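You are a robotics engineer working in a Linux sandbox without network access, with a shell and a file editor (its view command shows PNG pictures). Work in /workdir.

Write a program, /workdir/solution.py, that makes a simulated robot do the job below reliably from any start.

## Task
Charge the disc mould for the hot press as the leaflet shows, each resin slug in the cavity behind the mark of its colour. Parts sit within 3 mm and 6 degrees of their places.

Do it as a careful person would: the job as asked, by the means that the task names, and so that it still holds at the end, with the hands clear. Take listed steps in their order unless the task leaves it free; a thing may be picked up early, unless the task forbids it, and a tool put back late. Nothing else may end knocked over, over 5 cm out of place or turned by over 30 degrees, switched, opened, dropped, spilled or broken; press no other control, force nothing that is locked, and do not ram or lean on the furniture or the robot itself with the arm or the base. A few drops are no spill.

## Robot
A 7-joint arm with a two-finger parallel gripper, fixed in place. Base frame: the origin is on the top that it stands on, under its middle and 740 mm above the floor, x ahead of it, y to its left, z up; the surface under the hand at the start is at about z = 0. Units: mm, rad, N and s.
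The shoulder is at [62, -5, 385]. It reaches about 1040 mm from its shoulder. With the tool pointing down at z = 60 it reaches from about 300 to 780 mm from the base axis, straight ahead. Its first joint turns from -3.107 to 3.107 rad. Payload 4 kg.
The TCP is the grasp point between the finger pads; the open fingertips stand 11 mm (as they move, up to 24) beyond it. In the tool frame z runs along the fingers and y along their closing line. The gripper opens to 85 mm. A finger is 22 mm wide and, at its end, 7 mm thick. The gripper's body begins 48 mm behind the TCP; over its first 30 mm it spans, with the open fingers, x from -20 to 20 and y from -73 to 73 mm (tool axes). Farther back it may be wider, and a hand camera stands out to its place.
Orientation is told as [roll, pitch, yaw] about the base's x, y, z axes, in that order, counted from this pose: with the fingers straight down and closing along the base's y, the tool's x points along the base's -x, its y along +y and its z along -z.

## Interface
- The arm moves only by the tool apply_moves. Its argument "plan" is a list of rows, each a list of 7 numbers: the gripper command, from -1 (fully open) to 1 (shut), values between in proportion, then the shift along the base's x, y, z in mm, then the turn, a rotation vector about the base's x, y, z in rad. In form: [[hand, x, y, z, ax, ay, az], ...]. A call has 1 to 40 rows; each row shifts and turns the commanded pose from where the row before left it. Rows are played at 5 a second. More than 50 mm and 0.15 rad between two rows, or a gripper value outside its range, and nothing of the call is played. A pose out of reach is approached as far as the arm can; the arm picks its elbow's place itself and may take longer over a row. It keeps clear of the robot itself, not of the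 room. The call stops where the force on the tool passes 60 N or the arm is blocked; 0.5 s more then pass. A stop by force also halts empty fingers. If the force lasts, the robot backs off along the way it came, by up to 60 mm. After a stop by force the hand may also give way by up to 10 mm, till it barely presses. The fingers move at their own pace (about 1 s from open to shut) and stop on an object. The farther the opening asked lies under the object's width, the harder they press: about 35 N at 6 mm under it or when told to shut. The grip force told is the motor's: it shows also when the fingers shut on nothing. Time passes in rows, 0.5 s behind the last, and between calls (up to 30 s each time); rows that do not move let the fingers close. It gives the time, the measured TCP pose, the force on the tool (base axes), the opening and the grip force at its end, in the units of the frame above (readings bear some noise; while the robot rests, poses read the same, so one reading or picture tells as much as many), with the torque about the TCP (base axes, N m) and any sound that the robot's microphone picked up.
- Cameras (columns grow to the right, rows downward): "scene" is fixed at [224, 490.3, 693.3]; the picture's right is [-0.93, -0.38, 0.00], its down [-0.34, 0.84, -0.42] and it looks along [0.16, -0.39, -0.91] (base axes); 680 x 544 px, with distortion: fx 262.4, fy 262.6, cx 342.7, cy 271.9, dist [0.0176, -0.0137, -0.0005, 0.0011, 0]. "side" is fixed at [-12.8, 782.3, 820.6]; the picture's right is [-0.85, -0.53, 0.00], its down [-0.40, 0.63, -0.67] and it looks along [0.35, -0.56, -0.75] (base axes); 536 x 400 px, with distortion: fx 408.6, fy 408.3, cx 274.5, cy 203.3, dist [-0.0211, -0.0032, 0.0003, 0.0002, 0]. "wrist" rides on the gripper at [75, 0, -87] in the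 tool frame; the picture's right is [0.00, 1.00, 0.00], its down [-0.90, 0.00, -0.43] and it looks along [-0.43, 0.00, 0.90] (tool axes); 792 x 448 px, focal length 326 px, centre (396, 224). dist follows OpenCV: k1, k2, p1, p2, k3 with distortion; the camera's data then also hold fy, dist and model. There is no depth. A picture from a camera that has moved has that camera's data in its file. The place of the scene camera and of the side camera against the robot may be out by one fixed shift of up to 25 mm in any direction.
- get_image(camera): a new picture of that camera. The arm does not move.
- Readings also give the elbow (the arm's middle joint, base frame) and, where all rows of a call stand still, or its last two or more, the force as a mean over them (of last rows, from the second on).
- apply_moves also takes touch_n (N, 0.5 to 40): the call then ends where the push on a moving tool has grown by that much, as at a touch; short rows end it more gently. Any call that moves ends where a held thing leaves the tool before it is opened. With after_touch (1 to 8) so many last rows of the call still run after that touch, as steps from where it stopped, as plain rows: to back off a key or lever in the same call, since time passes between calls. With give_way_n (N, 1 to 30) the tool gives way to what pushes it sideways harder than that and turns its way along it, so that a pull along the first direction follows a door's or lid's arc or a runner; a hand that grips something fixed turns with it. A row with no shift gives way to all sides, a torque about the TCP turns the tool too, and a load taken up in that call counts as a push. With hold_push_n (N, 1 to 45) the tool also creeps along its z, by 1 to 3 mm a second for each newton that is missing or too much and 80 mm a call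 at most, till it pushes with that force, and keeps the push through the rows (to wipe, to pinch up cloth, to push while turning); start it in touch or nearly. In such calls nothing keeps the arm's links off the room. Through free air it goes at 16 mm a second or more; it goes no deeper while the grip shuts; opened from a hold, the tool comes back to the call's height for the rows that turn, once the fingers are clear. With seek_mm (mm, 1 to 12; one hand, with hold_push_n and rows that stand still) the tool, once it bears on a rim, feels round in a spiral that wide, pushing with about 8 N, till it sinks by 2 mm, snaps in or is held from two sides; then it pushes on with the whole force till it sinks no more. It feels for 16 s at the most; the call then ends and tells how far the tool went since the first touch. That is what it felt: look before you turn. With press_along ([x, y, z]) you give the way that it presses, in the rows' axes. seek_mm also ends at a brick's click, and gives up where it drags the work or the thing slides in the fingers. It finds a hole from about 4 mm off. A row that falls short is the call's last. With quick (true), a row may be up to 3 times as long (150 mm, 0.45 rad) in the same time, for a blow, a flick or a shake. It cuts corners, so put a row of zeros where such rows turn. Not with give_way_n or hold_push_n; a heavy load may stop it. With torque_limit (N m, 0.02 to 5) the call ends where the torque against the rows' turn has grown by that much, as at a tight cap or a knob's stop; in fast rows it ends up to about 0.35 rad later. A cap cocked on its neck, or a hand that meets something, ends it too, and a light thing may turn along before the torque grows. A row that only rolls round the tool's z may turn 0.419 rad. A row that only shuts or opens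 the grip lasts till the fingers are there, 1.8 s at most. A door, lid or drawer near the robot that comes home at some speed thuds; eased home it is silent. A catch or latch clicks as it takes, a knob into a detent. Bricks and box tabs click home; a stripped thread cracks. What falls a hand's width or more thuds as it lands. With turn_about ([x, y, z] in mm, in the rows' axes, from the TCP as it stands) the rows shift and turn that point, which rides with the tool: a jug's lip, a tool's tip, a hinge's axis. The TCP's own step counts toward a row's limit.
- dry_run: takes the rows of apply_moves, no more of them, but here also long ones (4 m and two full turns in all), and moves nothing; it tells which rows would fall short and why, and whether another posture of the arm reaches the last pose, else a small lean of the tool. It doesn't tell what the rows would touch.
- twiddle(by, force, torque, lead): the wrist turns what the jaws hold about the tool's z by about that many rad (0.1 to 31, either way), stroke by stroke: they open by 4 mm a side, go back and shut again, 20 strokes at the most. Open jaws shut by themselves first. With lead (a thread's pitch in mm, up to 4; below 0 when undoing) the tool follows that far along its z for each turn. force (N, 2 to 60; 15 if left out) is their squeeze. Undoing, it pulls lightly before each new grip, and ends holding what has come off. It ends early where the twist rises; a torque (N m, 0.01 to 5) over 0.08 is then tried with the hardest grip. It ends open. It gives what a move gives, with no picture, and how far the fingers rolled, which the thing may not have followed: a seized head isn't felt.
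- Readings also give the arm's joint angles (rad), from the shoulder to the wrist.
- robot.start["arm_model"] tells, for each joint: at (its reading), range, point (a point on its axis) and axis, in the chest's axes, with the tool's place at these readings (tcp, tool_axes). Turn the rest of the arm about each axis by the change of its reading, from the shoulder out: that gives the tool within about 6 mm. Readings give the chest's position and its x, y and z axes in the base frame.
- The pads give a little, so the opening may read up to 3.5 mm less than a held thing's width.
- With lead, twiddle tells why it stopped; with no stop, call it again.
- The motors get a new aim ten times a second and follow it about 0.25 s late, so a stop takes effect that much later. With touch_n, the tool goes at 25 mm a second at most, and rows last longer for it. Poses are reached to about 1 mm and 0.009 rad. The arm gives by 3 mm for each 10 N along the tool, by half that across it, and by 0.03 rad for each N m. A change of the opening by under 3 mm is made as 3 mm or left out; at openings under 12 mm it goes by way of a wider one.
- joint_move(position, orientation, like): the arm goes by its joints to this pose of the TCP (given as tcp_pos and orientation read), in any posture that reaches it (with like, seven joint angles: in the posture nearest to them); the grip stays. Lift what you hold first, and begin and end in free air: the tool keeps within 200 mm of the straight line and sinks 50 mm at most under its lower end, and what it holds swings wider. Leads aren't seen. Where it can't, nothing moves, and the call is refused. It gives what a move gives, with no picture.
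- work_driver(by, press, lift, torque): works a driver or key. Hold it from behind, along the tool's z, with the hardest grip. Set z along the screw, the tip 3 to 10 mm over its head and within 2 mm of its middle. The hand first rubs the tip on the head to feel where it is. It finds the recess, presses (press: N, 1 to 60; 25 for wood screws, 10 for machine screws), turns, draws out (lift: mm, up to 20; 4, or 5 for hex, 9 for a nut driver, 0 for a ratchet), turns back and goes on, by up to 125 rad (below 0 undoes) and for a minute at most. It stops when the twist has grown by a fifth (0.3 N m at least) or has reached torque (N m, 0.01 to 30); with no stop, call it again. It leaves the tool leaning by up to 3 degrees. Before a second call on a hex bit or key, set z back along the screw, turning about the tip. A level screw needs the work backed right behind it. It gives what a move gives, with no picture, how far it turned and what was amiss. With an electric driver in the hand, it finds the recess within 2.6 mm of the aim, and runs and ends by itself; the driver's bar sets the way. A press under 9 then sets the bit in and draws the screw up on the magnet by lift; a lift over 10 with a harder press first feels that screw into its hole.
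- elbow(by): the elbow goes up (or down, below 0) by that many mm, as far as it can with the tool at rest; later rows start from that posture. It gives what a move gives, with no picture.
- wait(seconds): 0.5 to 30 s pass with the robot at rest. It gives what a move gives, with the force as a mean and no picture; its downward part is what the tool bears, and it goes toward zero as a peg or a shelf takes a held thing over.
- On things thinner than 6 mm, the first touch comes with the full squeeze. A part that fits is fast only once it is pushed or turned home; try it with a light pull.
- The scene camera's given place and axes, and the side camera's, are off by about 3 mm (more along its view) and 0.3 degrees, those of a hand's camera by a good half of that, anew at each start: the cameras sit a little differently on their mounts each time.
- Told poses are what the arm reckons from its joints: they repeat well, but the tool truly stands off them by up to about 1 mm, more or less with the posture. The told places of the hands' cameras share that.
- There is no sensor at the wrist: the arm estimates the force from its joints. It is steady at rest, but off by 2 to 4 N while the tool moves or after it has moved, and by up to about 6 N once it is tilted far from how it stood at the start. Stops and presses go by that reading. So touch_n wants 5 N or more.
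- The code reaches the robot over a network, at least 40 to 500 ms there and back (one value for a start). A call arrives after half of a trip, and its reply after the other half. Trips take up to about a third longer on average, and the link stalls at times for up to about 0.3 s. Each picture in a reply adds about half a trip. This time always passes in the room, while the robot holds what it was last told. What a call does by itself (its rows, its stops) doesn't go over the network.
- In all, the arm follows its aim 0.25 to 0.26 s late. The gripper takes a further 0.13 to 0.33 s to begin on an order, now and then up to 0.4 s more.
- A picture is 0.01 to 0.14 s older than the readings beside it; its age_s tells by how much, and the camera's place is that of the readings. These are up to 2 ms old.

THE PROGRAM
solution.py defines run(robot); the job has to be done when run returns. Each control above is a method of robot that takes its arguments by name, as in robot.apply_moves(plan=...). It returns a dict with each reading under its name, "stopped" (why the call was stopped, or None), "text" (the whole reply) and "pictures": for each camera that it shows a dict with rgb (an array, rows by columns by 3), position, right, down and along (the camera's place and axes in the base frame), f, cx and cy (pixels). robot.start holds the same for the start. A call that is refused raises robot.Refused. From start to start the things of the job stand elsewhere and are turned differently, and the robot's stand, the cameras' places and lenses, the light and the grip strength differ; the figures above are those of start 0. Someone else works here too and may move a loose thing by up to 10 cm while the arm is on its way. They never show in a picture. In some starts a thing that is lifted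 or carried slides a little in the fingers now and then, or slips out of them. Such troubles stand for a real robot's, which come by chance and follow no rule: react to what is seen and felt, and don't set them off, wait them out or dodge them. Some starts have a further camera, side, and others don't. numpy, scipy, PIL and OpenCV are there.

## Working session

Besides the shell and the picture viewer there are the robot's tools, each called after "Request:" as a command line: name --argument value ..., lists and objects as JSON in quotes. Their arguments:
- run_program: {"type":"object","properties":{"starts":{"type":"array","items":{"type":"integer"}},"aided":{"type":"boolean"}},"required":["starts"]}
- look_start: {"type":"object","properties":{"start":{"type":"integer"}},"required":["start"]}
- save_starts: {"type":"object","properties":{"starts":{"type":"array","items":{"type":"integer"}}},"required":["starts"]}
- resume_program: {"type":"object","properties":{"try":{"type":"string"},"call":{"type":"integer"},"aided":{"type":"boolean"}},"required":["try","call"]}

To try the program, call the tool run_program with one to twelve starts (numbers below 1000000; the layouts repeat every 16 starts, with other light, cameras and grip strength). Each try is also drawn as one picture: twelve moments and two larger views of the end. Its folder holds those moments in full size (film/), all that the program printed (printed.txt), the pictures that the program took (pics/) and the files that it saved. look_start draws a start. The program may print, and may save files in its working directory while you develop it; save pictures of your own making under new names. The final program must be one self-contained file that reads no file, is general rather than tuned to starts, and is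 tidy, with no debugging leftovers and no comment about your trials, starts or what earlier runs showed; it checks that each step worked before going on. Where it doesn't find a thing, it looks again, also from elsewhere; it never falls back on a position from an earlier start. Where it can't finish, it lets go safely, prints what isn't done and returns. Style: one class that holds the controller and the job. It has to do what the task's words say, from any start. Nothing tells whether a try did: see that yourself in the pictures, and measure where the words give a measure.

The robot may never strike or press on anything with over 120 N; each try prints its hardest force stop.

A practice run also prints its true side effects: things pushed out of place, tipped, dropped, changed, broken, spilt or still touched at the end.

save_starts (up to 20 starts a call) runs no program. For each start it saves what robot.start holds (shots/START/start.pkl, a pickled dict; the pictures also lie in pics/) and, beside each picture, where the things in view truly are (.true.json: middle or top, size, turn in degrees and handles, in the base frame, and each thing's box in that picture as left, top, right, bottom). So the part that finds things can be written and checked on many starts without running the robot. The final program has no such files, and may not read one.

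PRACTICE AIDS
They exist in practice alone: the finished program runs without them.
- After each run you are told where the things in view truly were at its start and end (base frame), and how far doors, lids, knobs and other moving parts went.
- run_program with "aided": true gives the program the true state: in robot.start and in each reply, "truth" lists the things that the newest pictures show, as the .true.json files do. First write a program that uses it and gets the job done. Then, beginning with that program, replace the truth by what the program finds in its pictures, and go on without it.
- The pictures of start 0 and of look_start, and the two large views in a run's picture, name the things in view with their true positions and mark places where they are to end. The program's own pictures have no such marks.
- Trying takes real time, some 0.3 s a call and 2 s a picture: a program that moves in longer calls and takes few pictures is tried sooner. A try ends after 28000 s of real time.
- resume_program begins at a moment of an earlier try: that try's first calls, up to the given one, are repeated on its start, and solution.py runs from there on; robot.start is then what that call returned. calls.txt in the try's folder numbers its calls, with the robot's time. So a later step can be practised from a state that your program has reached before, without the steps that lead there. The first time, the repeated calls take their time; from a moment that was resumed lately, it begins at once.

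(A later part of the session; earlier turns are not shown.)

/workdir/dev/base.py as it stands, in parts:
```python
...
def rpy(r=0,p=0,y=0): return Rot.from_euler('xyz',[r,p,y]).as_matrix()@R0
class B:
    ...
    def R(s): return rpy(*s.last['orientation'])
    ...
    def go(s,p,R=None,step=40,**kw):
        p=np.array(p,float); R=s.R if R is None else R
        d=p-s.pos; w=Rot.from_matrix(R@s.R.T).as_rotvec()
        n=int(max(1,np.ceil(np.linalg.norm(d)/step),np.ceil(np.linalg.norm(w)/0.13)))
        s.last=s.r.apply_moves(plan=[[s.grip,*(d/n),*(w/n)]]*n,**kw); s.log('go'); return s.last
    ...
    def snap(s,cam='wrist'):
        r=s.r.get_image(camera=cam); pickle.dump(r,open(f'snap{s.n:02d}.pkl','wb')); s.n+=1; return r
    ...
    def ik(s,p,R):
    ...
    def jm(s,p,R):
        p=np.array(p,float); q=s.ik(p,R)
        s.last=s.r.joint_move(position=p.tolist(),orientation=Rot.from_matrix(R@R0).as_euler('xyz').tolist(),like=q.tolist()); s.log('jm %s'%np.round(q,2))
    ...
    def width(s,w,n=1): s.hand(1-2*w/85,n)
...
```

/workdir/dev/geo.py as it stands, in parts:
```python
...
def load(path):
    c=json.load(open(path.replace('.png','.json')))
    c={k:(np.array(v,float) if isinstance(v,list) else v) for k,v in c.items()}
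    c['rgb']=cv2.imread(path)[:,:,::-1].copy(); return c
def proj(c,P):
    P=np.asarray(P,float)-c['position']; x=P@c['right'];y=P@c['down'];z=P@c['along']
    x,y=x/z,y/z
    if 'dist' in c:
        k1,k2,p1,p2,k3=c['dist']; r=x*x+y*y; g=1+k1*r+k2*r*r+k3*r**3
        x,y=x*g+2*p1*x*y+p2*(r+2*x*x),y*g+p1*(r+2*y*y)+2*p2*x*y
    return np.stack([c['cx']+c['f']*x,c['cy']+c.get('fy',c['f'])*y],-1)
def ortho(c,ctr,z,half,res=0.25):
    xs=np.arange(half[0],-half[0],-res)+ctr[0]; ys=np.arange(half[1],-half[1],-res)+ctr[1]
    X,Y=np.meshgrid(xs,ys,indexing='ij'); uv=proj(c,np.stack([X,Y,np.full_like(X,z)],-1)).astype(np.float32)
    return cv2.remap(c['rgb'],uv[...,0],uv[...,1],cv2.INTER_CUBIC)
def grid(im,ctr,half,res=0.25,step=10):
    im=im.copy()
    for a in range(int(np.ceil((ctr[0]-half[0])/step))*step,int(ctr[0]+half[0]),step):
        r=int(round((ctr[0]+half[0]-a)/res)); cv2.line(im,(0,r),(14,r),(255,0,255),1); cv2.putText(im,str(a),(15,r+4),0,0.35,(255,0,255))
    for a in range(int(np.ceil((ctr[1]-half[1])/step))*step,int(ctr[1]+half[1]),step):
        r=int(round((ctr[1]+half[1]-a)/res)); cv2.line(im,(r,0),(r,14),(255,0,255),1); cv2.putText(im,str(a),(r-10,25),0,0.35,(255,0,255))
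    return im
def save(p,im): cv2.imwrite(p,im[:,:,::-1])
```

```bash
cd /workdir; cat > /tmp/l2.py <<'E'
import json,pickle,glob
import numpy as np
for s in range(16):
    d=pickle.load(open(f'shots/{s}/start.pkl','rb'))
    m=d['arm_model']; P=np.array(m['point'])+d['chest position']
    th={}
    for f in sorted(glob.glob(f'shots/{s}/pics/*.true.json')):
        for t in json.load(open(f))['things']: th[t['name']]=t
    sh=P[1]
    print(s,np.round(P[0]),np.round(P[1]),d['chest position'],d['joint angles'],[ (th[n]['centre'][:2],round(np.hypot(*(np.array(th[n]['centre'][:2])-P[0][:2])))) for n in ('brass liner plate','cavity block','mould bolster')], th.get('disc mould leaflet',{}).get('centre'))
print(np.linalg.norm(np.diff(P,axis=0),axis=1))
E
python3 /tmp/l2.py
```

```text
0 [ 60.  -0. 256.] [ 62.  -5. 385.] [0.0, -0.1, 384.7] [0.405, 0.654, 0.852, 1.443, -0.501, 1.269, -2.649] [([219.0, -98.0], 187), ([304.0, -76.0], 256), ([330.0, 200.0], 336)] [563.0, 186.0, 133.0]
1 [ 60.  -0. 256.] [ 57.  -5. 385.] [-0.0, -0.1, 384.8] [-0.503, 0.698, -1.218, 1.442, 0.654, 1.447, 2.428] [([185.0, -68.0], 142), ([271.0, -80.0], 226), ([280.0, 200.0], 297)] [530.0, 231.0, 133.0]
2 [ 60.  -0. 257.] [ 65.  -2. 385.] [0.1, -0.1, 384.9] [1.122, 0.255, -0.054, 1.747, 0.016, 1.141, 1.96] [([208.0, -93.0], 175), ([295.0, -84.0], 249), ([330.0, 200.0], 336)] None
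3 [ 60.   0. 256.] [ 65.  -2. 385.] [0.1, 0.1, 384.7] [1.115, 0.37, -0.117, 1.642, 0.047, 1.131, 1.897] [([228.0, -2.0], 168), ([315.0, -2.0], 255), ([330.0, 250.0], 368)] [570.0, 280.0, 133.0]
4 [ 60.   0. 256.] [ 65.  -1. 385.] [-0.0, 0.0, 384.7] [1.403, 0.45, -0.112, 1.665, 0.058, 1.03, 1.609] [([215.0, -122.0], 197), ([302.0, -126.0], 273), ([330.0, 150.0], 309)] None
5 [ 60.   0. 256.] [ 61.  -5. 385.] [0.1, -0.0, 384.7] [0.127, 0.546, -0.576, 1.421, 0.302, 1.264, 2.414] [([231.0, -101.0], 199), ([317.0, -115.0], 281), ([330.0, 150.0], 309)] [575.0, 139.0, 133.0]
6 [ 60.   0. 256.] [ 63.  -5. 385.] [0.2, 0.1, 384.7] [0.459, 0.499, -0.274, 1.396, 0.136, 1.262, 2.402] [([192.0, -113.0], 174), ([278.0, -101.0], 240), ([280.0, 200.0], 297)] [525.0, 175.0, 133.0]
7 [ 60.   0. 256.] [ 65.  -0. 385.] [-0.2, 0.0, 384.7] [1.539, 0.398, -0.086, 1.518, 0.033, 1.229, 1.511] [([188.0, -113.0], 171), ([275.0, -126.0], 249), ([280.0, 200.0], 297)] None
8 [ 60.   0. 256.] [ 63.  -4. 385.] [-0.0, 0.2, 384.7] [0.681, 0.836, 1.44, 1.515, -0.827, 1.511, -2.381] [([186.0, -70.0], 144), ([272.0, -79.0], 226), ([280.0, 200.0], 297)] [526.0, 165.0, 133.0]
9 [ 60.   0. 256.] [ 62.  -5. 385.] [0.1, 0.0, 384.8] [0.374, 0.476, -0.36, 1.55, 0.178, 1.147, 2.372] [([185.0, -210.0], 244), ([272.0, -208.0], 297), ([280.0, 100.0], 242)] [508.0, 76.0, 133.0]
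10 [ 60.  -0. 256.] [ 60.  -6. 385.] [0.1, -0.1, 384.6] [0.072, 0.325, -0.595, 1.634, 0.19, 1.241, 2.438] [([200.0, -62.0], 153), ([287.0, -58.0], 234), ([280.0, 200.0], 297)] [531.0, 180.0, 133.0]
11 [ 60.  -0. 257.] [ 65.  -3. 385.] [0.1, -0.1, 384.9] [1.059, 0.307, -0.072, 1.716, 0.024, 1.121, 2.004] [([232.0, -227.0], 285), ([318.0, -212.0], 334), ([330.0, 50.0], 275)] None
12 [ 60.   0. 256.] [ 64.  -4. 385.] [-0.2, 0.1, 384.8] [0.773, 0.412, -0.126, 1.436, 0.052, 1.297, 2.238] [([171.0, -174.0], 207), ([258.0, -164.0], 257), ([280.0, 100.0], 242)] [527.0, 136.0, 133.0]
13 [ 60.  -0. 256.] [ 65.  -1. 385.] [0.0, -0.1, 384.8] [1.443, 0.389, -0.103, 1.538, 0.042, 1.216, 1.59] [([241.0, -90.0], 202), ([328.0, -88.0], 282), ([330.0, 200.0], 336)] None
14 [ 60.   0. 257.] [ 64.  -3. 385.] [-0.1, 0.0, 384.9] [0.923, 0.314, -0.094, 1.717, 0.033, 1.11, 2.114] [([239.0, -119.0], 215), ([326.0, -126.0], 294), ([330.0, 200.0], 336)] [578.0, 161.0, 133.0]
15 [ 60.   0. 256.] [ 57.  -4. 385.] [-0.1, -0.0, 384.7] [-0.606, 0.852, -1.194, 1.548, 0.812, 1.306, 2.447] [([228.0, 1.0], 168), ([314.0, -14.0], 254), ([330.0, 250.0], 368)] [564.0, 268.0, 133.0]
[128.41284982 210.56751886 210.44186846 208.47815233 105.88791244
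 167.40005974]
```

View /workdir/runs/004_start0/film.png

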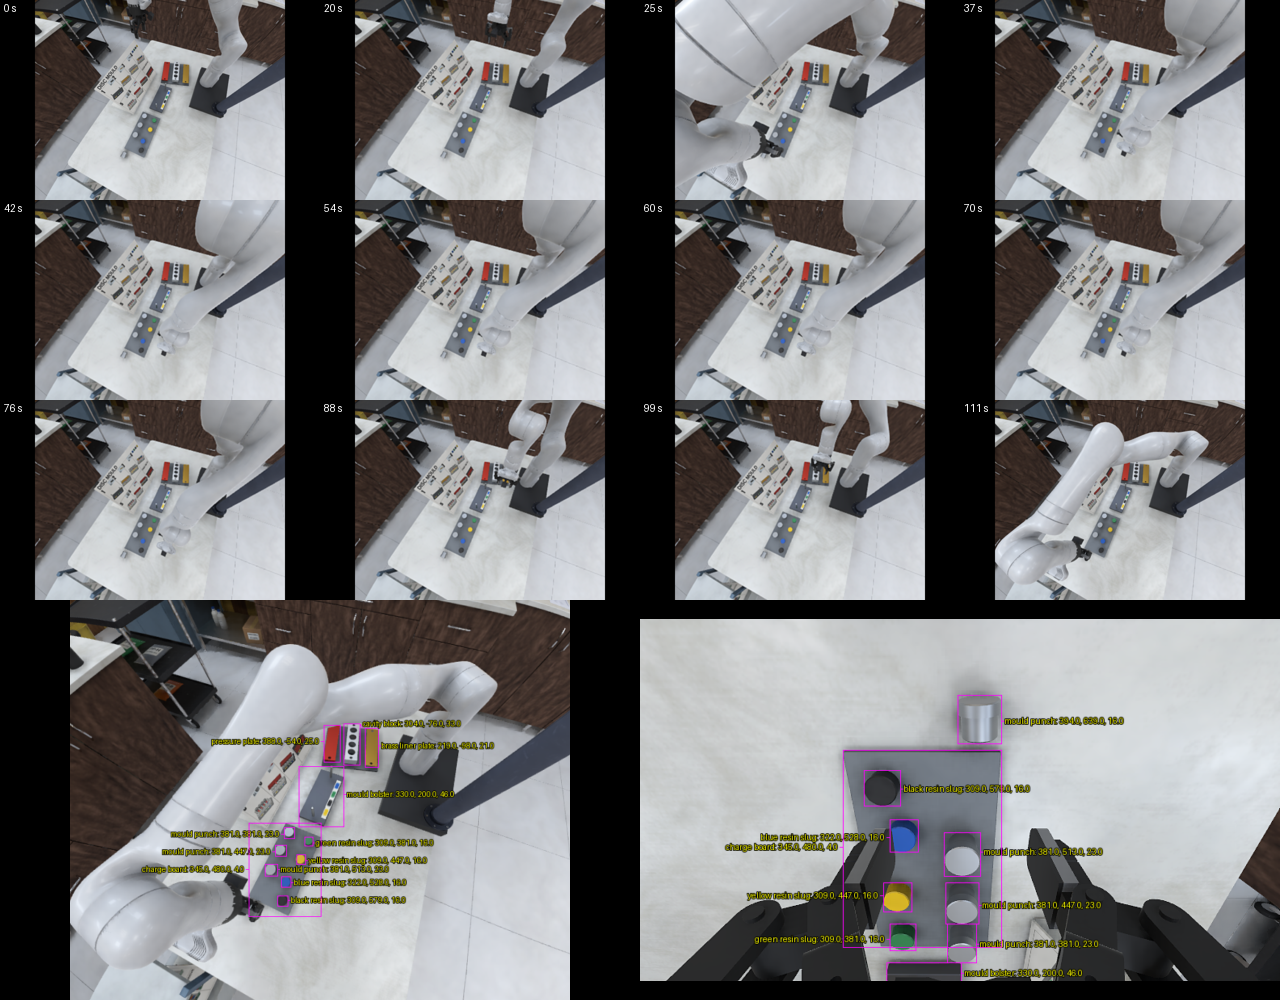

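```bash
cd /workdir; ls -la --time-style=full-iso runs/004_start0 | head; cd dev; cat > /tmp/v.py <<'E'
import sys; sys.path.insert(0,'/workdir/dev')
from geo import *
from base import rpy
tiles=[]
for s,cam in ((4,'scene'),(6,'scene'),(14,'scene'),(3,'scene'),(13,'scene'),(7,'scene'),(9,'scene'),(2,'side'),(14,'side')):
    c=load(f'/workdir/shots/{s}/pics/000_{cam}.png'); d=pickle.load(open(f'/workdir/shots/{s}/start.pkl','rb'))
    p=np.array(d['tcp_pos']);R=rpy(*d['orientation'])
    uv=proj(c,p+R@np.array([20,0,-90.])); dist=np.linalg.norm(c['position']-p-R@np.array([20,0,-90.])); k=500/(330/dist*c['f'])
    M=np.array([[k,0,250-k*uv[0]],[0,k,250-k*uv[1]]]); im=cv2.warpAffine(c['rgb'],M,(500,500),flags=cv2.INTER_CUBIC)
    im=(255*(im/255.)**0.6).astype(np.uint8)
    for q,col in (((0,0,0),(255,0,0)),((75,0,-87),(0,255,0)),((0,0,-48),(0,0,255)),((0,0,-78),(0,0,255)),((0,0,-142),(255,0,255))):
        u=proj(c,p+R@np.array(q,float)); u=M@np.r_[u,1]; cv2.circle(im,tuple(np.round(u).astype(int)),3,col,-1)
    tiles.append(im)
save('/tmp/a.png',np.vstack([np.hstack(tiles[i:i+3]) for i in (0,3,6)]))
tiles=[]
for s in (6,3,12):
    c=load(f'/workdir/shots/{s}/pics/000_scene.png')
    tiles.append(grid(ortho(c,(50,0),100,(250,250),1),(50,0),(250,250),1,50))
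save('/tmp/b.png',np.hstack(tiles))
E
python3 /tmp/v.py
```

```text
total 9636
drwxr-xr-x 4 agent agent    4096 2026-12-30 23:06:40.734203864 +0000 .
drwxr-xr-x 5 agent agent    4096 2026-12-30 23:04:59.362199588 +0000 ..
-rw-r--r-- 1 agent agent    1327 1970-01-01 00:00:00.000000000 +0000 calls.txt
drwxr-xr-x 2 agent agent    4096 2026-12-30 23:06:40.726203863 +0000 film
-rw-r--r-- 1 agent agent 1275813 1970-01-01 00:00:00.000000000 +0000 film.png
drwxr-xr-x 2 agent agent    4096 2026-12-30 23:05:52.161735085 +0000 pics
-rw-r--r-- 1 agent agent   10749 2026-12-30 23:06:34.354810204 +0000 printed.txt
-rw-r--r-- 1 agent agent 1066995 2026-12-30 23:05:10.150200043 +0000 snap00.pkl
-rw-r--r-- 1 agent agent 1066869 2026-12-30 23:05:15.256353548 +0000 snap01.pkl
```

View /tmp/a.png

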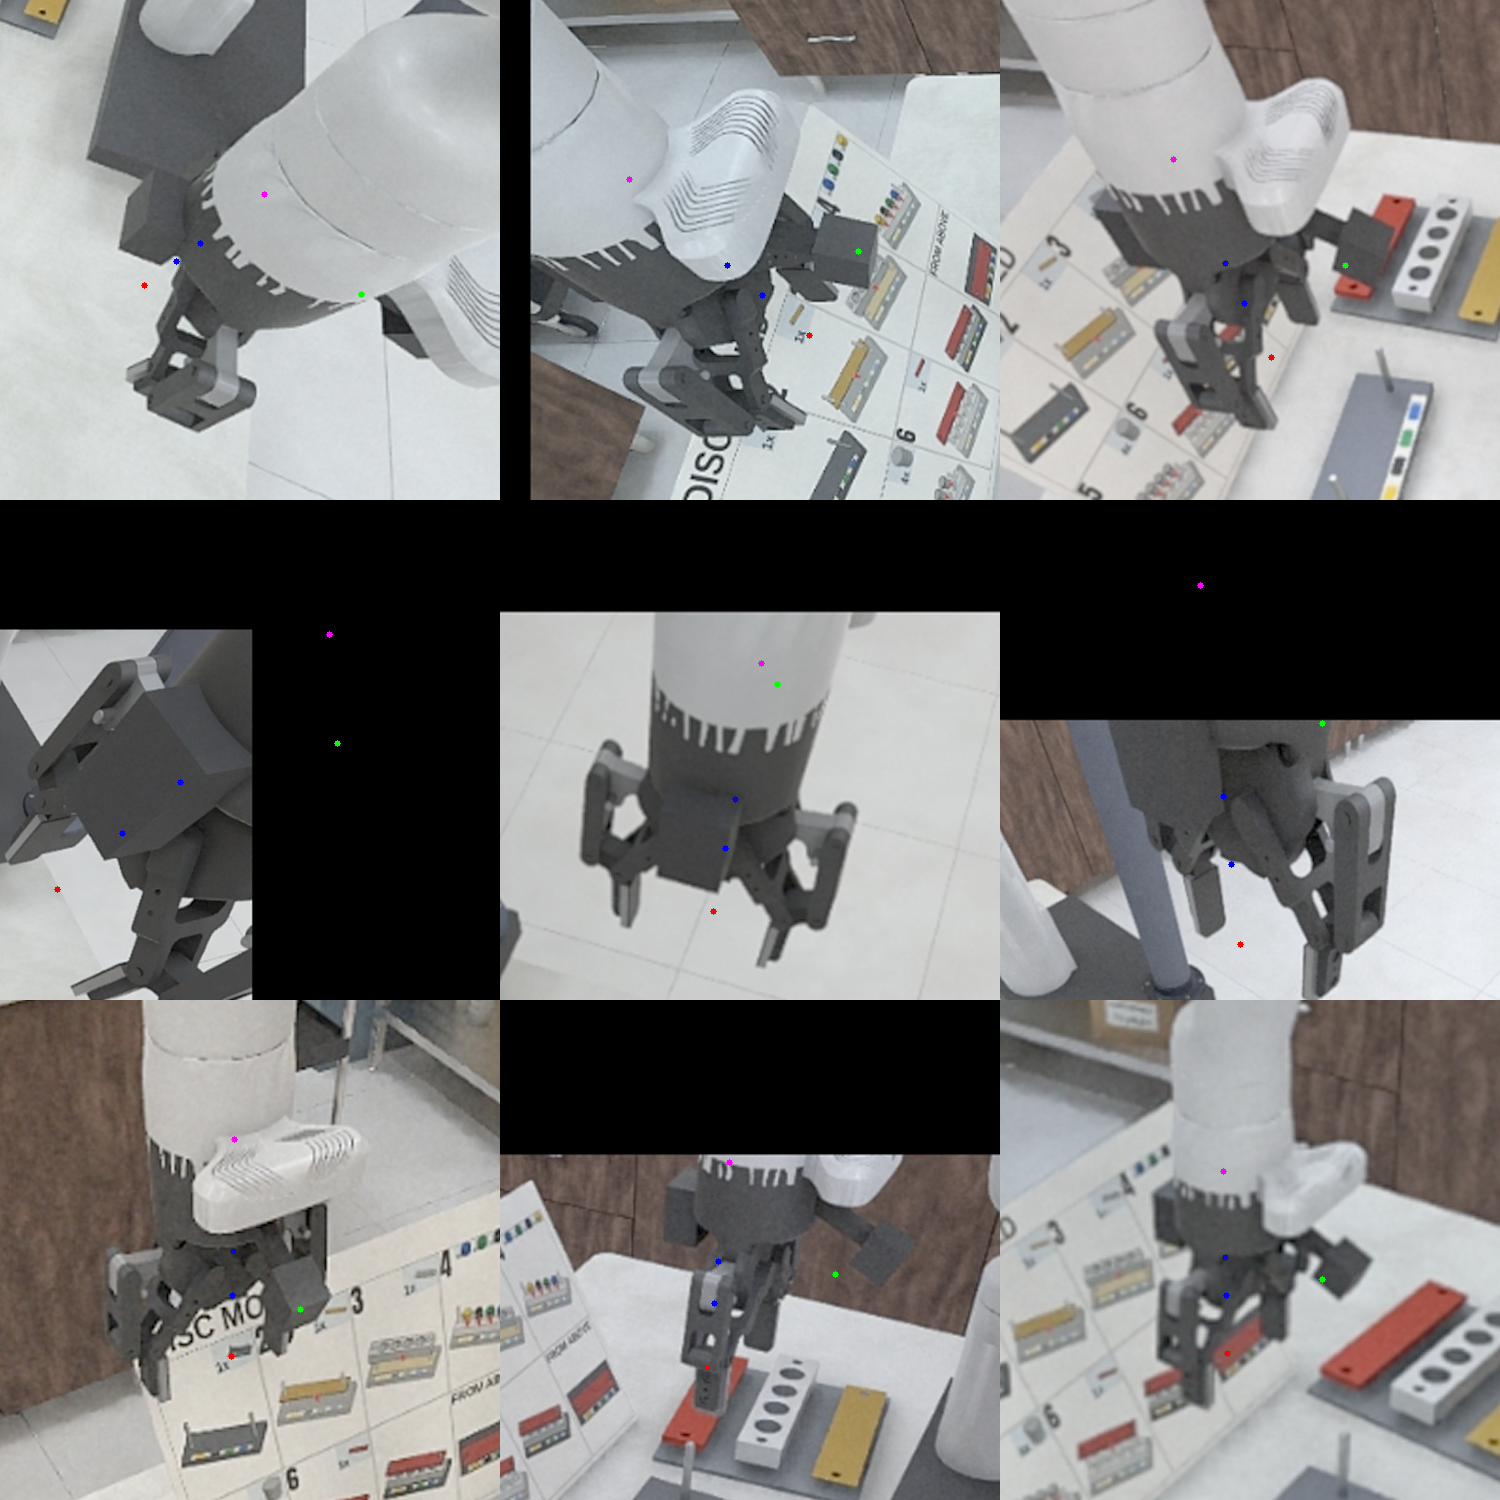

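View /tmp/b.png

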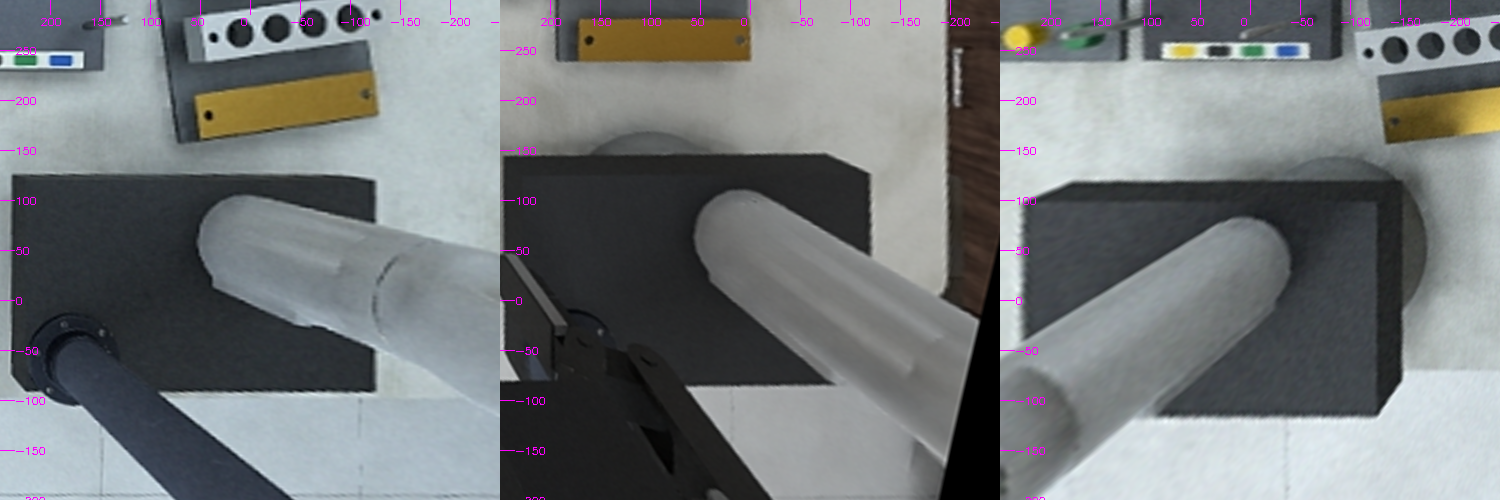

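```bash
cd /workdir; cat dev/base.py > solution.py; cat >> solution.py <<'E'
def run(robot):
    b=B(robot); T={t['name']:t for t in robot.start['truth']}
    b.jm([350,0,300],rpy(0,0,np.pi)); b.snap()
    b.go([330,-100,200],rpy(0,0.5,np.pi-0.3)@np.eye(3)) if 0 else None
    b.go([300,-150,200],rpy(0,-0.35,np.pi-0.3)); b.snap()
    b.go([280,-200,130],rpy(0,-0.6,np.pi-0.5)); b.snap()
    b.go([300,-200,200],rpy(0,0,-np.pi/2))
    t=T['brass liner plate']; c=np.array(t['centre']); yaw=np.radians(t['yaw'])
    u=np.array([np.cos(yaw),np.sin(yaw),0]); n=np.cross([0,0,1],u)
    b.width(58)
    def pose(e,th):
        R=Rot.from_rotvec(n*np.radians(th)).as_matrix()@rpy(0,0,yaw)
        return c+u*e-R[:,2]*14,R
    for th in (15,22,30,38):
        p,R=pose(110,th); b.jm(p+[10,0,80],R)
        for e in (0,15,30,45,60,75):
            p,R=pose(e,th); 
            a=p+u*25+[0,0,50]
            r=robot.dry_run(plan=[[b.grip,*(a-b.pos),0,0,0],[b.grip,*(p-a),0,0,0]])
            print(th,e,np.round(b.ik(p,R),2),r['text'][:300])
    print(r.keys())
    b.go([330,-150,250],rpy(0,0,-np.pi/2))
    b.go([330,200,250],rpy(0,0,-np.pi/2))
    b.go([250,480,330],rpy(0,0,-np.pi/2))
    b.snap('scene'); b.snap('side')
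E
```

```text
(no output)
```

Request:
run_program --starts '[1]' --aided true

```text
start 1: the program ran to its end; ended at 41 s after 41 calls; force stops 0; side effects: none; picture: runs/005_start1/film.png
truly, at the start (base frame, mm): mould bolster middle [280.0, 200.0, 46.0], turned -90.0 degrees; brass liner plate middle [185.0, -68.0, 21.0], turned -98.0 degrees; cavity block middle [271.0, -80.0, 33.0], turned -98.0 degrees; pressure plate middle [357.0, -92.0, 25.0], turned -98.0 degrees; yellow resin slug middle [259.0, 447.0, 16.0], turned -90.0 degrees; mould punch middle [359.0, 629.0, 16.0], turned -4.0 degrees; black resin slug middle [267.0, 609.0, 16.0], turned -112.0 degrees; mould punch middle [331.0, 513.0, 23.0], turned -90.0 degrees; green resin slug middle [259.0, 381.0, 16.0], turned -90.0 degrees; mould punch middle [331.0, 447.0, 23.0], turned -90.0 degrees; blue resin slug middle [259.0, 513.0, 16.0], turned -90.0 degrees; mould punch middle [480.0, 501.0, 15.0], turned 23.0 degrees; disc mould leaflet middle [530.0, 231.0, 133.0], turned -91.0 degrees
truly, at the end (base frame, mm): mould bolster middle [280.0, 200.0, 46.0], turned -90.0 degrees; brass liner plate middle [185.0, -68.0, 21.0], turned -98.0 degrees; cavity block middle [271.0, -80.0, 33.0], turned -98.0 degrees; pressure plate middle [357.0, -92.0, 25.0], turned -98.0 degrees; yellow resin slug middle [259.0, 447.0, 16.0], turned -90.0 degrees; mould punch middle [359.0, 629.0, 16.0], turned -4.0 degrees; black resin slug middle [267.0, 609.0, 16.0], turned -112.0 degrees; mould punch middle [331.0, 513.0, 23.0], turned -90.0 degrees; green resin slug middle [259.0, 381.0, 16.0], turned -90.0 degrees; mould punch middle [331.0, 447.0, 23.0], turned -90.0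 degrees; blue resin slug middle [259.0, 513.0, 16.0], turned -90.0 degrees; mould punch middle [480.0, 501.0, 15.0], turned 23.0 degrees; charge board middle [295.0, 480.0, 4.0], turned -90.0 degrees; disc mould leaflet middle [530.0, 231.0, 133.0], turned -91.0 degrees
035, 0.227, 0.14] rad about the base axes)
30 45 [-1.24  1.01  0.    2.35 -0.75  0.34  3.44] would fall short: row 2 (row 2: the arm would meet the robot's body; short by 37.0 mm and 0.0 rad; no clear posture reaches the last pose from here; it does with the tool turned by [0.035, 0.227, 0.14] rad about the base axes)
30 60 [-1.26  1.   -0.    2.31 -0.63  0.38  3.34] every row is in reach
30 75 [-1.28  1.   -0.    2.26 -0.54  0.42  3.26] every row is in reach
jm [-1.33  0.85  0.    2.07 -0.3   0.87  3.04] 30.5 [178.2, -185.5, 112.2] [-0.002, 0.662, -1.707] F [1.5, 2.1, -1.3] T [-0.18, 0.16, 0.21] w 58.5 0.1 None  [-1.461, 0.862, -0.183, 2.065, -0.143, 0.841, 2.861]
38 0 [-1.22  1.1  -0.    2.34 -0.79  0.42  3.49] would fall short: row 1, 2 (row 1: the arm would meet the robot's body; short by 15.0 mm and 0.0 rad; no clear posture reaches the last pose from here; it does with the tool turned by [0.035, 0.209, 0.157] rad about the base axes)
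38 15 [-1.25  1.09  0.    2.3  -0.68  0.45  3.39] would fall short: row 1, 2 (row 1: the arm would meet the robot's body; short by 5.0 mm and 0.0 rad; no clear posture reaches the last pose from here; it does with the tool turned by [0.035, 0.209, 0.157] rad about the base axes)
38 30 [-1.27  1.08 -0.    2.26 -0.59  0.49  3.32] would fall short: row 2 (row 2: the arm would meet the robot's body; short by 51.0 mm and 0.0 rad; no clear posture reaches the last pose from here; it does with the tool turned by [0.035, 0.209, 0.157] rad about the base axes)
38 45 [-1.29  1.07 -0.    2.22 -0.52  0.53  3.26] would fall short: row 2 (row 2: the arm would meet the robot's body; short by 26.0 mm and 0.0 rad; no clear posture reaches the last pose from here; it does with the tool turned by [0.035, 0.209, 0.157] rad about the base axes)
38 60 [-1.31  1.07 -0.    2.18 -0.46  0.57  3.21] every row is in reach
38 75 [-1.32  1.06 -0.    2.13 -0.42  0.61  3.18] every row is in reach
dict_keys(['stopped', 'text', 'every row is in reach', 'truth', 'pictures'])
go 34.8 [329.7, -150.5, 249.2] [0.002, 0.0, -1.578] F [0.0, 0.2, -0.4] T [-0.08, 0.05, -0.05] w 58.5 0.1 None  [-0.714, 0.251, -0.239, 2.169, 0.087, 0.728, 1.983]
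go 38.1 [330.0, 199.4, 251.2] [0.002, 0.002, -1.569] F [0.4, -1.1, -1.1] T [0.09, 0.01, -0.04] w 58.5 0.1 None  [0.255, 0.326, -0.473, 2.084, 0.211, 0.773, 0.716]
go 40.5 [250.0, 480.5, 329.8] [0.002, -0.003, -1.569] F [0.6, 0.1, -1.0] T [-0.01, 0.07, 0.02] w 58.5 0.1 None  [0.916, 0.604, -0.483, 1.344, 0.284, 1.265, 0.159]
```

```bash
cd /workdir; cat $(ls -d runs/*|tail -1)/printed.txt | cut -c1-300 | head -24
```

```text
jm [-0.    0.1   0.    2.13  0.    0.91  0.  ] 7.8 [350.2, -0.1, 299.6] [0.001, 0.0, 3.14] F [1.6, -0.1, -0.1] T [-0.09, 0.25, -0.14] w 85.2 0.1 None  [-0.005, 0.103, -0.003, 2.135, 0.003, 0.906, -0.002]
go 10.1 [299.2, -149.8, 200.6] [-0.004, -0.351, 2.843] F [2.5, 1.4, -0.2] T [-0.19, 0.15, 0.08] w 85.2 0.2 None  [-0.351, 0.52, 0.195, 2.028, -0.023, 0.946, 0.255]
go 11.8 [280.6, -200.5, 130.2] [-0.004, -0.6, 2.641] F [1.2, 0.8, -0.2] T [-0.2, 0.19, 0.12] w 85.2 0.1 None  [-0.499, 0.864, 0.239, 1.785, -0.073, 1.101, 0.264]
go 16.4 [299.8, -200.3, 199.5] [0.007, 0.0, -1.569] F [0.0, 0.9, 0.8] T [-0.23, 0.02, -0.16] w 85.2 0.0 None  [-1.042, 0.403, -0.431, 2.227, 0.304, 0.562, 1.955]
hand 18.0 [299.6, -200.2, 199.4] [0.005, 0.0, -1.571] F [-0.5, 0.6, 0.9] T [-0.15, -0.02, -0.15] w 58.5 0.0 None  [-1.04, 0.403, -0.429, 2.227, 0.305, 0.562, 1.953]
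jm [-1.18  0.63 -0.    2.41 -0.38  0.36  2.98] 21.5 [179.0, -180.7, 114.8] [0.0, 0.265, -1.709] F [2.0, 1.1, -1.4] T [-0.11, 0.3, 0.01] w 58.5 0.0 None  [-1.251, 0.63, -0.089, 2.398, -0.239, 0.353, 2.84]
15 0 [-0.93  1.05  0.    2.69  0.44 -0.45  1.98] would fall short: row 1, 2 (row 1: joint 4 at its end (1 is at the shoulder); short by 42.0 mm and 0.0 rad; no clear posture reaches the last pose from here; it does with the tool turned by [0.035, 0.244, 0.07] rad about the base axes)
15 15 [-0.99  1.02 -0.    2.65  0.49 -0.37  1.97] would fall short: row 1, 2 (row 1: joint 4 at its end (1 is at the shoulder); short by 28.0 mm and 0.0 rad; no clear posture reaches the last pose from here; it does with the tool turned by [0.035, 0.244, 0.07] rad about the base axes)
15 30 [-1.12  0.91 -0.18  2.55 -1.17 -0.06  3.33] would fall short: row 2 (row 2: joint 4 at its end (1 is at the shoulder); short by 57.0 mm and 0.0 rad; no clear posture reaches the last pose from here; it does with the tool turned by [0.035, 0.244, 0.07] rad about the base axes)
15 45 [-1.14  0.93 -0.12  2.54 -1.12 -0.04  3.4 ] would fall short: row 2 (row 2: joint 4 at its end (1 is at the shoulder); short by 47.0 mm and 0.0 rad; no clear posture reaches the last pose from here; it does with the tool turned by [0.035, 0.244, 0.07] rad about the base axes)
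15 60 [-1.16  0.94 -0.08  2.52 -1.08 -0.01  3.46] would fall short: row 2 (row 2: the arm would meet the robot's body; short by 30.0 mm and 0.0 rad; no clear posture reaches the last pose from here; it does with the tool turned by [0.035, 0.244, 0.07] rad about the base axes)
15 75 [-1.15  0.94  0.    2.5  -2.05  0.16  4.65] every row is in reach
jm [-1.24  0.68 -0.    2.3  -0.34  0.53  3.  ] 24.4 [179.1, -182.4, 114.0] [-0.002, 0.382, -1.709] F [-0.9, 1.4, -0.5] T [-0.25, -0.12, -0.01] w 58.5 0.1 None  [-1.339, 0.689, -0.133, 2.299, -0.188, 0.506, 2.834]
22 0 [-1.05  1.03  0.    2.59 -2.2   0.29  4.73] would fall short: row 1, 2 (row 1: joint 4 at its end (1 is at the shoulder); short by 4.0 mm and 0.0 rad; no clear posture reaches the last pose from here; it does with the tool turned by [0.035, 0.244, 0.105] rad about the base axes)
22 15 [-1.09  1.01 -0.    2.55 -2.    0.24  4.57] would fall short: row 2 (row 2: the arm would meet the robot's body; short by 57.0 mm and 0.0 rad; no clear posture reaches the last pose from here; it does with the tool turned by [0.035, 0.244, 0.105] rad about the base axes)
22 30 [-1.13  0.99  0.    2.51 -1.74  0.21  4.34] would fall short: row 2 (row 2: the arm would meet the robot's body; short by 52.0 mm and 0.0 rad; no clear posture reaches the last pose from here; it does with the tool turned by [0.035, 0.244, 0.105] rad about the base axes)
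22 45 [-1.16  0.98 -0.    2.47 -1.45  0.2   4.07] would fall short: row 2 (row 2: the arm would meet the robot's body; short by 47.0 mm and 0.0 rad; no clear posture reaches the last pose from here; it does with the tool turned by [0.035, 0.244, 0.105] rad about the base axes)
22 60 [-1.19  0.96  0.    2.43 -1.15  0.2   3.8 ] would fall short: row 2 (row 2: the arm would meet the robot's body; short by 17.0 mm and 0.0 rad; no clear posture reaches the last pose from here; it does with the tool turned by [0.035, 0.244, 0.105] rad about the base axes)
22 75 [-1.22  0.95 -0.    2.39 -0.91  0.23  3.58] every row is in reach
jm [-1.29  0.76 -0.    2.19 -0.32  0.7   3.02] 27.5 [178.3, -183.9, 112.9] [-0.002, 0.518, -1.707] F [1.4, 1.2, -1.1] T [-0.17, 0.25, 0.14] w 58.5 0.0 None  [-1.419, 0.771, -0.176, 2.185, -0.147, 0.672, 2.834]
30 0 [-1.15  1.05 -0.    2.47 -1.29  0.28  3.93] would fall short: row 1, 2 (row 1: the arm would meet the robot's body; short by 10.0 mm and 0.0 rad; no clear posture reaches the last pose from here; it does with the tool turned by [0.035, 0.227, 0.14] rad about the base axes)
30 15 [-1.18  1.04 -0.    2.43 -1.07  0.29  3.73] would fall short: row 1, 2 (row 1: the arm would meet the robot's body; short by 4.0 mm and 0.0 rad; no clear posture reaches the last pose from here; it does with the tool turned by [0.035, 0.227, 0.14] rad about the base axes)
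30 30 [-1.21  1.02  0.    2.39 -0.89  0.31  3.57] would fall short: row 2 (row 2: the arm would meet the robot's body; short by 51.0 mm and 0.0 rad; no clear posture reaches the last pose from here; it does with the tool turned by [0.035, 0.227, 0.14] rad about the base axes)
30 45 [-1.24  1.01  0.    2.35 -0.75  0.34  3.44] would fall short: row 2 (row 2: the arm would meet the robot's body; short by 37.0 mm and 0.0 rad; no clear posture reaches the last pose from here; it does with the tool turned by [0.035, 0.227, 0.14] rad about the base axes)
```

```bash
cd /workdir; ls runs/005_start1/pics; python3 -c "
from PIL import Image
import glob
fs=sorted(glob.glob('runs/005_start1/pics/*wrist.png'))[1:]
W=Image.new('RGB',(792*2,448*2+100))
for i,f in enumerate(fs):
    im=Image.open(f).rotate(180).point(lambda v:255*(v/255)**0.6); W.paste(im,((i%2)*792,(i//2)*448))
W.paste(Image.open(sorted(glob.glob('runs/005_start1/pics/*scene.png'))[-1]),(792,448))
W.save('/tmp/a.png')
"
```

```text
000_scene.json
000_scene.png
000_side.json
000_side.png
000_wrist.json
000_wrist.png
003_wrist.json
003_wrist.png
005_wrist.json
005_wrist.png
007_wrist.json
007_wrist.png
046_scene.json
046_scene.png
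047_side.json
047_side.png
```

View /tmp/a.png

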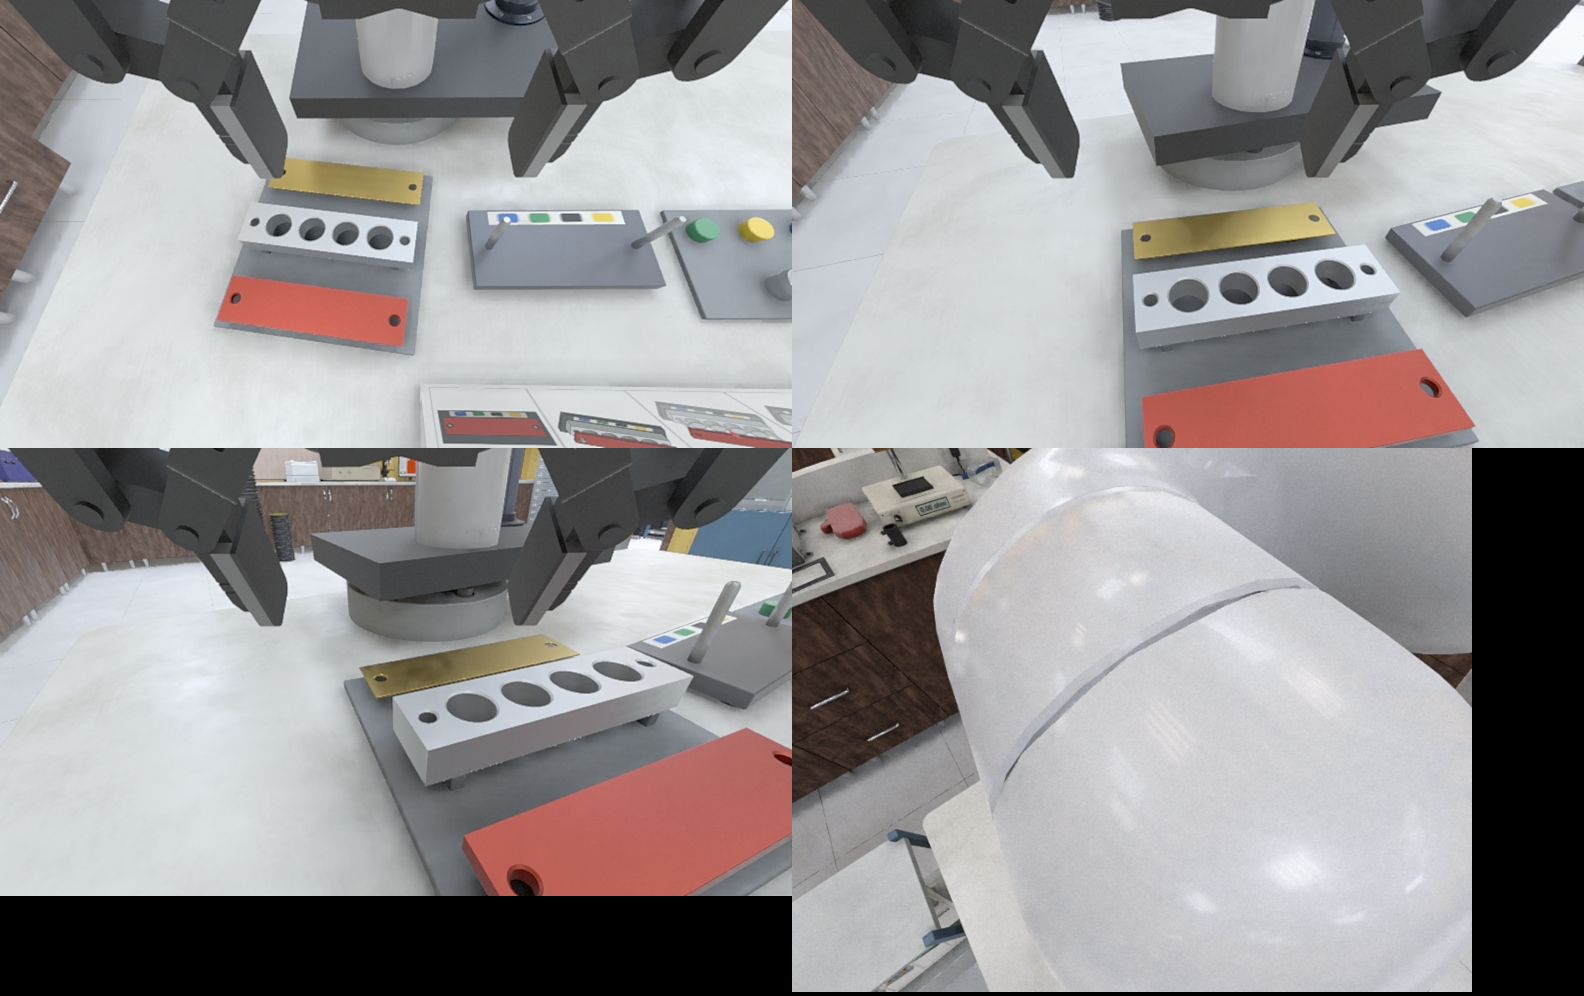

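```bash
cd /workdir/dev; cat >> geo.py <<'E'
def ray(c,uv):
    d=c['along']+c['right']*(uv[0]-c['cx'])/c['f']+c['down']*(uv[1]-c['cy'])/c['f']; return d/np.linalg.norm(d)
def tri(obs):
    A=np.zeros((3,3));b=np.zeros(3)
    for c,uv in obs:
        d=ray(c,uv);M=np.eye(3)-np.outer(d,d);A+=M;b+=M@c['position']
    return np.linalg.solve(A,b)
def onz(c,uv,z):
    d=ray(c,uv); return c['position']+d*(z-c['position'][2])/d[2]
E
python3 -c "
from geo import *
cs=[load(f'../runs/005_start1/pics/00{i}_wrist.png') for i in (3,5,7)]
f=lambda x,y,i:(791-(x-(792 if i==1 else 0)),447-(y-(448 if i==2 else 0)))
print('top corner',tri([(cs[0],f(290,99,0)),(cs[1],f(1154,134,1)),(cs[2],f(377,564,2))]))
print('bot corner',tri([(cs[0],f(298,116,0)),(cs[1],f(1157,164,1)),(cs[2],f(380,600,2))]))
print('far',onz(cs[1],f(1440,92,1),100), onz(cs[1],f(1122,64,1),100))
print('pedestal',onz(cs[0],f(398,141,0),0))
print('foot',tri([(cs[1],f(1155,351,1)),(cs[2],f(451,789,2))]),tri([(cs[1],f(1168,350,1)),(cs[2],f(465,784,2))]),tri([(cs[1],f(1364,320,1)),(cs[2],f(656,724,2))]))
print('board',tri([(cs[1],f(1121,229,1)),(cs[2],f(345,681,2))]))
print('bolster',tri([(cs[0],f(474,283,0)),(cs[1],f(1470,303,1))]))
print('leaflet',onz(cs[0],f(421,385,0),0))
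a=cv2.resize(cs[2]['rgb'][::-1,::-1][100:380,330:790],None,fx=3,fy=3,interpolation=cv2.INTER_CUBIC)
save('/tmp/a.png',(255*(a/255.)**.6).astype(np.uint8))
"
```

```text
top corner [ 118.99389335 -127.39433383   98.32596238]
bot corner [ 117.82318903 -125.99792832   65.79213798]
far [120.43808396 215.61835077 100.        ] [ -80.16565516 -125.59211016  100.        ]
pedestal [104.77639559   4.18065466   0.        ]
foot [ 287.76442695 -170.20548034   17.73580689] [ 288.79232913 -160.79946004   16.73334081] [306.89847389   4.79700064   6.00721847]
board [ 139.5058392  -174.1622094     5.33035964]
bolster [325.46956221  90.50503232  18.6927555 ]
leaflet [431.72941474  27.0884692    0.        ]
```

View /tmp/a.png

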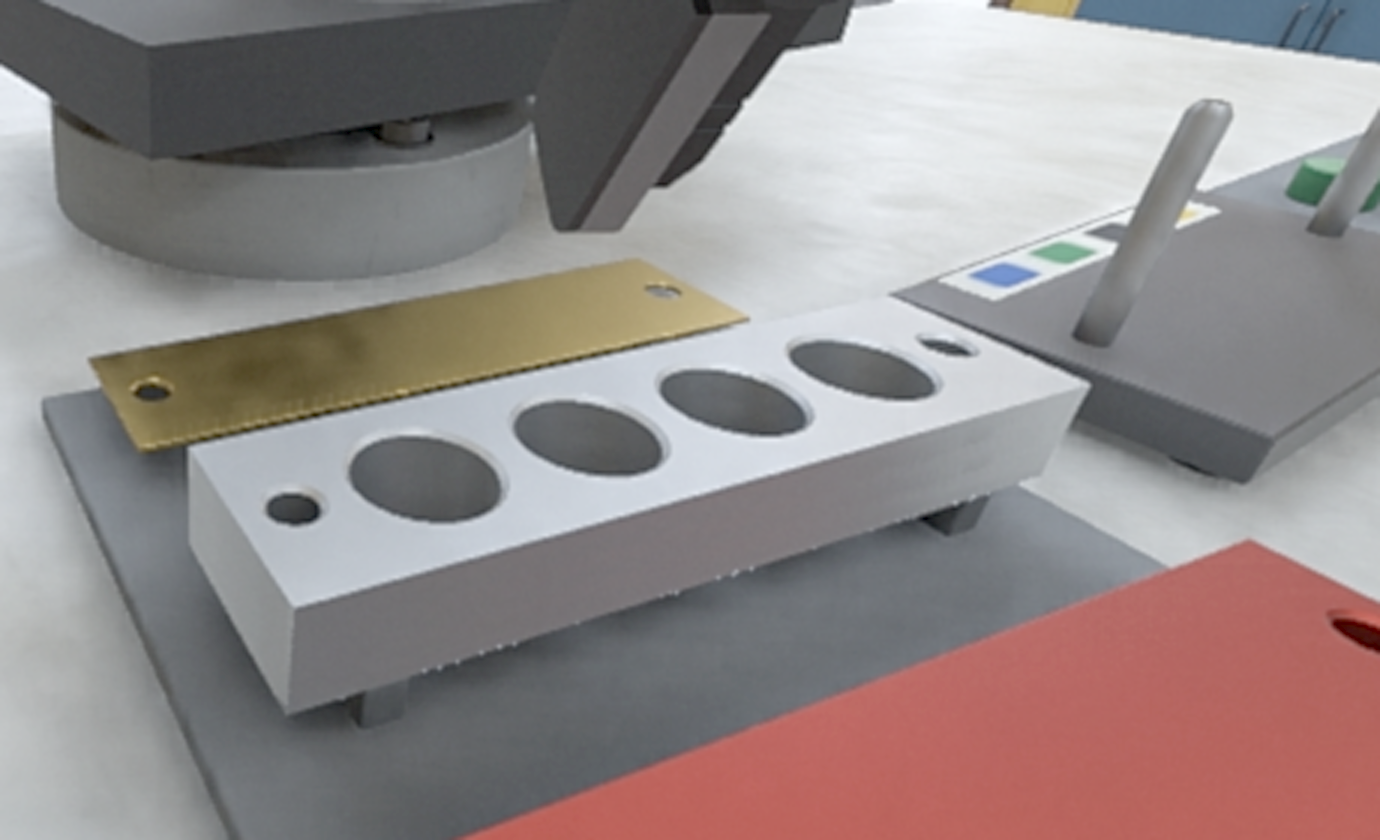

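```bash
cd /workdir; cat dev/base.py > solution.py; cat >> solution.py <<'E'
def run(robot):
    b=B(robot); D=rpy(0,0,-np.pi/2)
    b.jm([330,200,250],D); b.go([330,200,140],D)
    def st(rows,tag,**kw):
        l=b.last=robot.apply_moves(plan=[[-1,*r] for r in rows],**kw)
        print(tag,np.round(b.pos-[330,200,140],1),np.round((np.array(l['orientation'])+[0,0,np.pi/2])*1000),np.round(np.array(l['joint angles'])/0.001745).astype(int),l['ft_force'])
    c=0
    for d in [0.3]*8+[-0.3]*8: c+=d; st([[0,d,0,0,0,0]],'y %.1f'%c)
    c=0
    for d in [0.002]*8+[-0.002]*8: c+=d; st([[0,0,0,0,0,d]],'yaw %.3f'%c)
    for k in range(4):
        st([[0,0,10,0,0,0]]*2,'up'); st([[0,0,-2,0,0,0]]*10,'down')
    for k in range(3): st([[0,0,0,0,0,0]]*10,'rest')
    for k in range(12): st([[0,0,-1.5,0,0,0]]*2,'dn %d'%(3*k+3),touch_n=8)
    print(b.last['text'])
E
```

```text
(no output)
```

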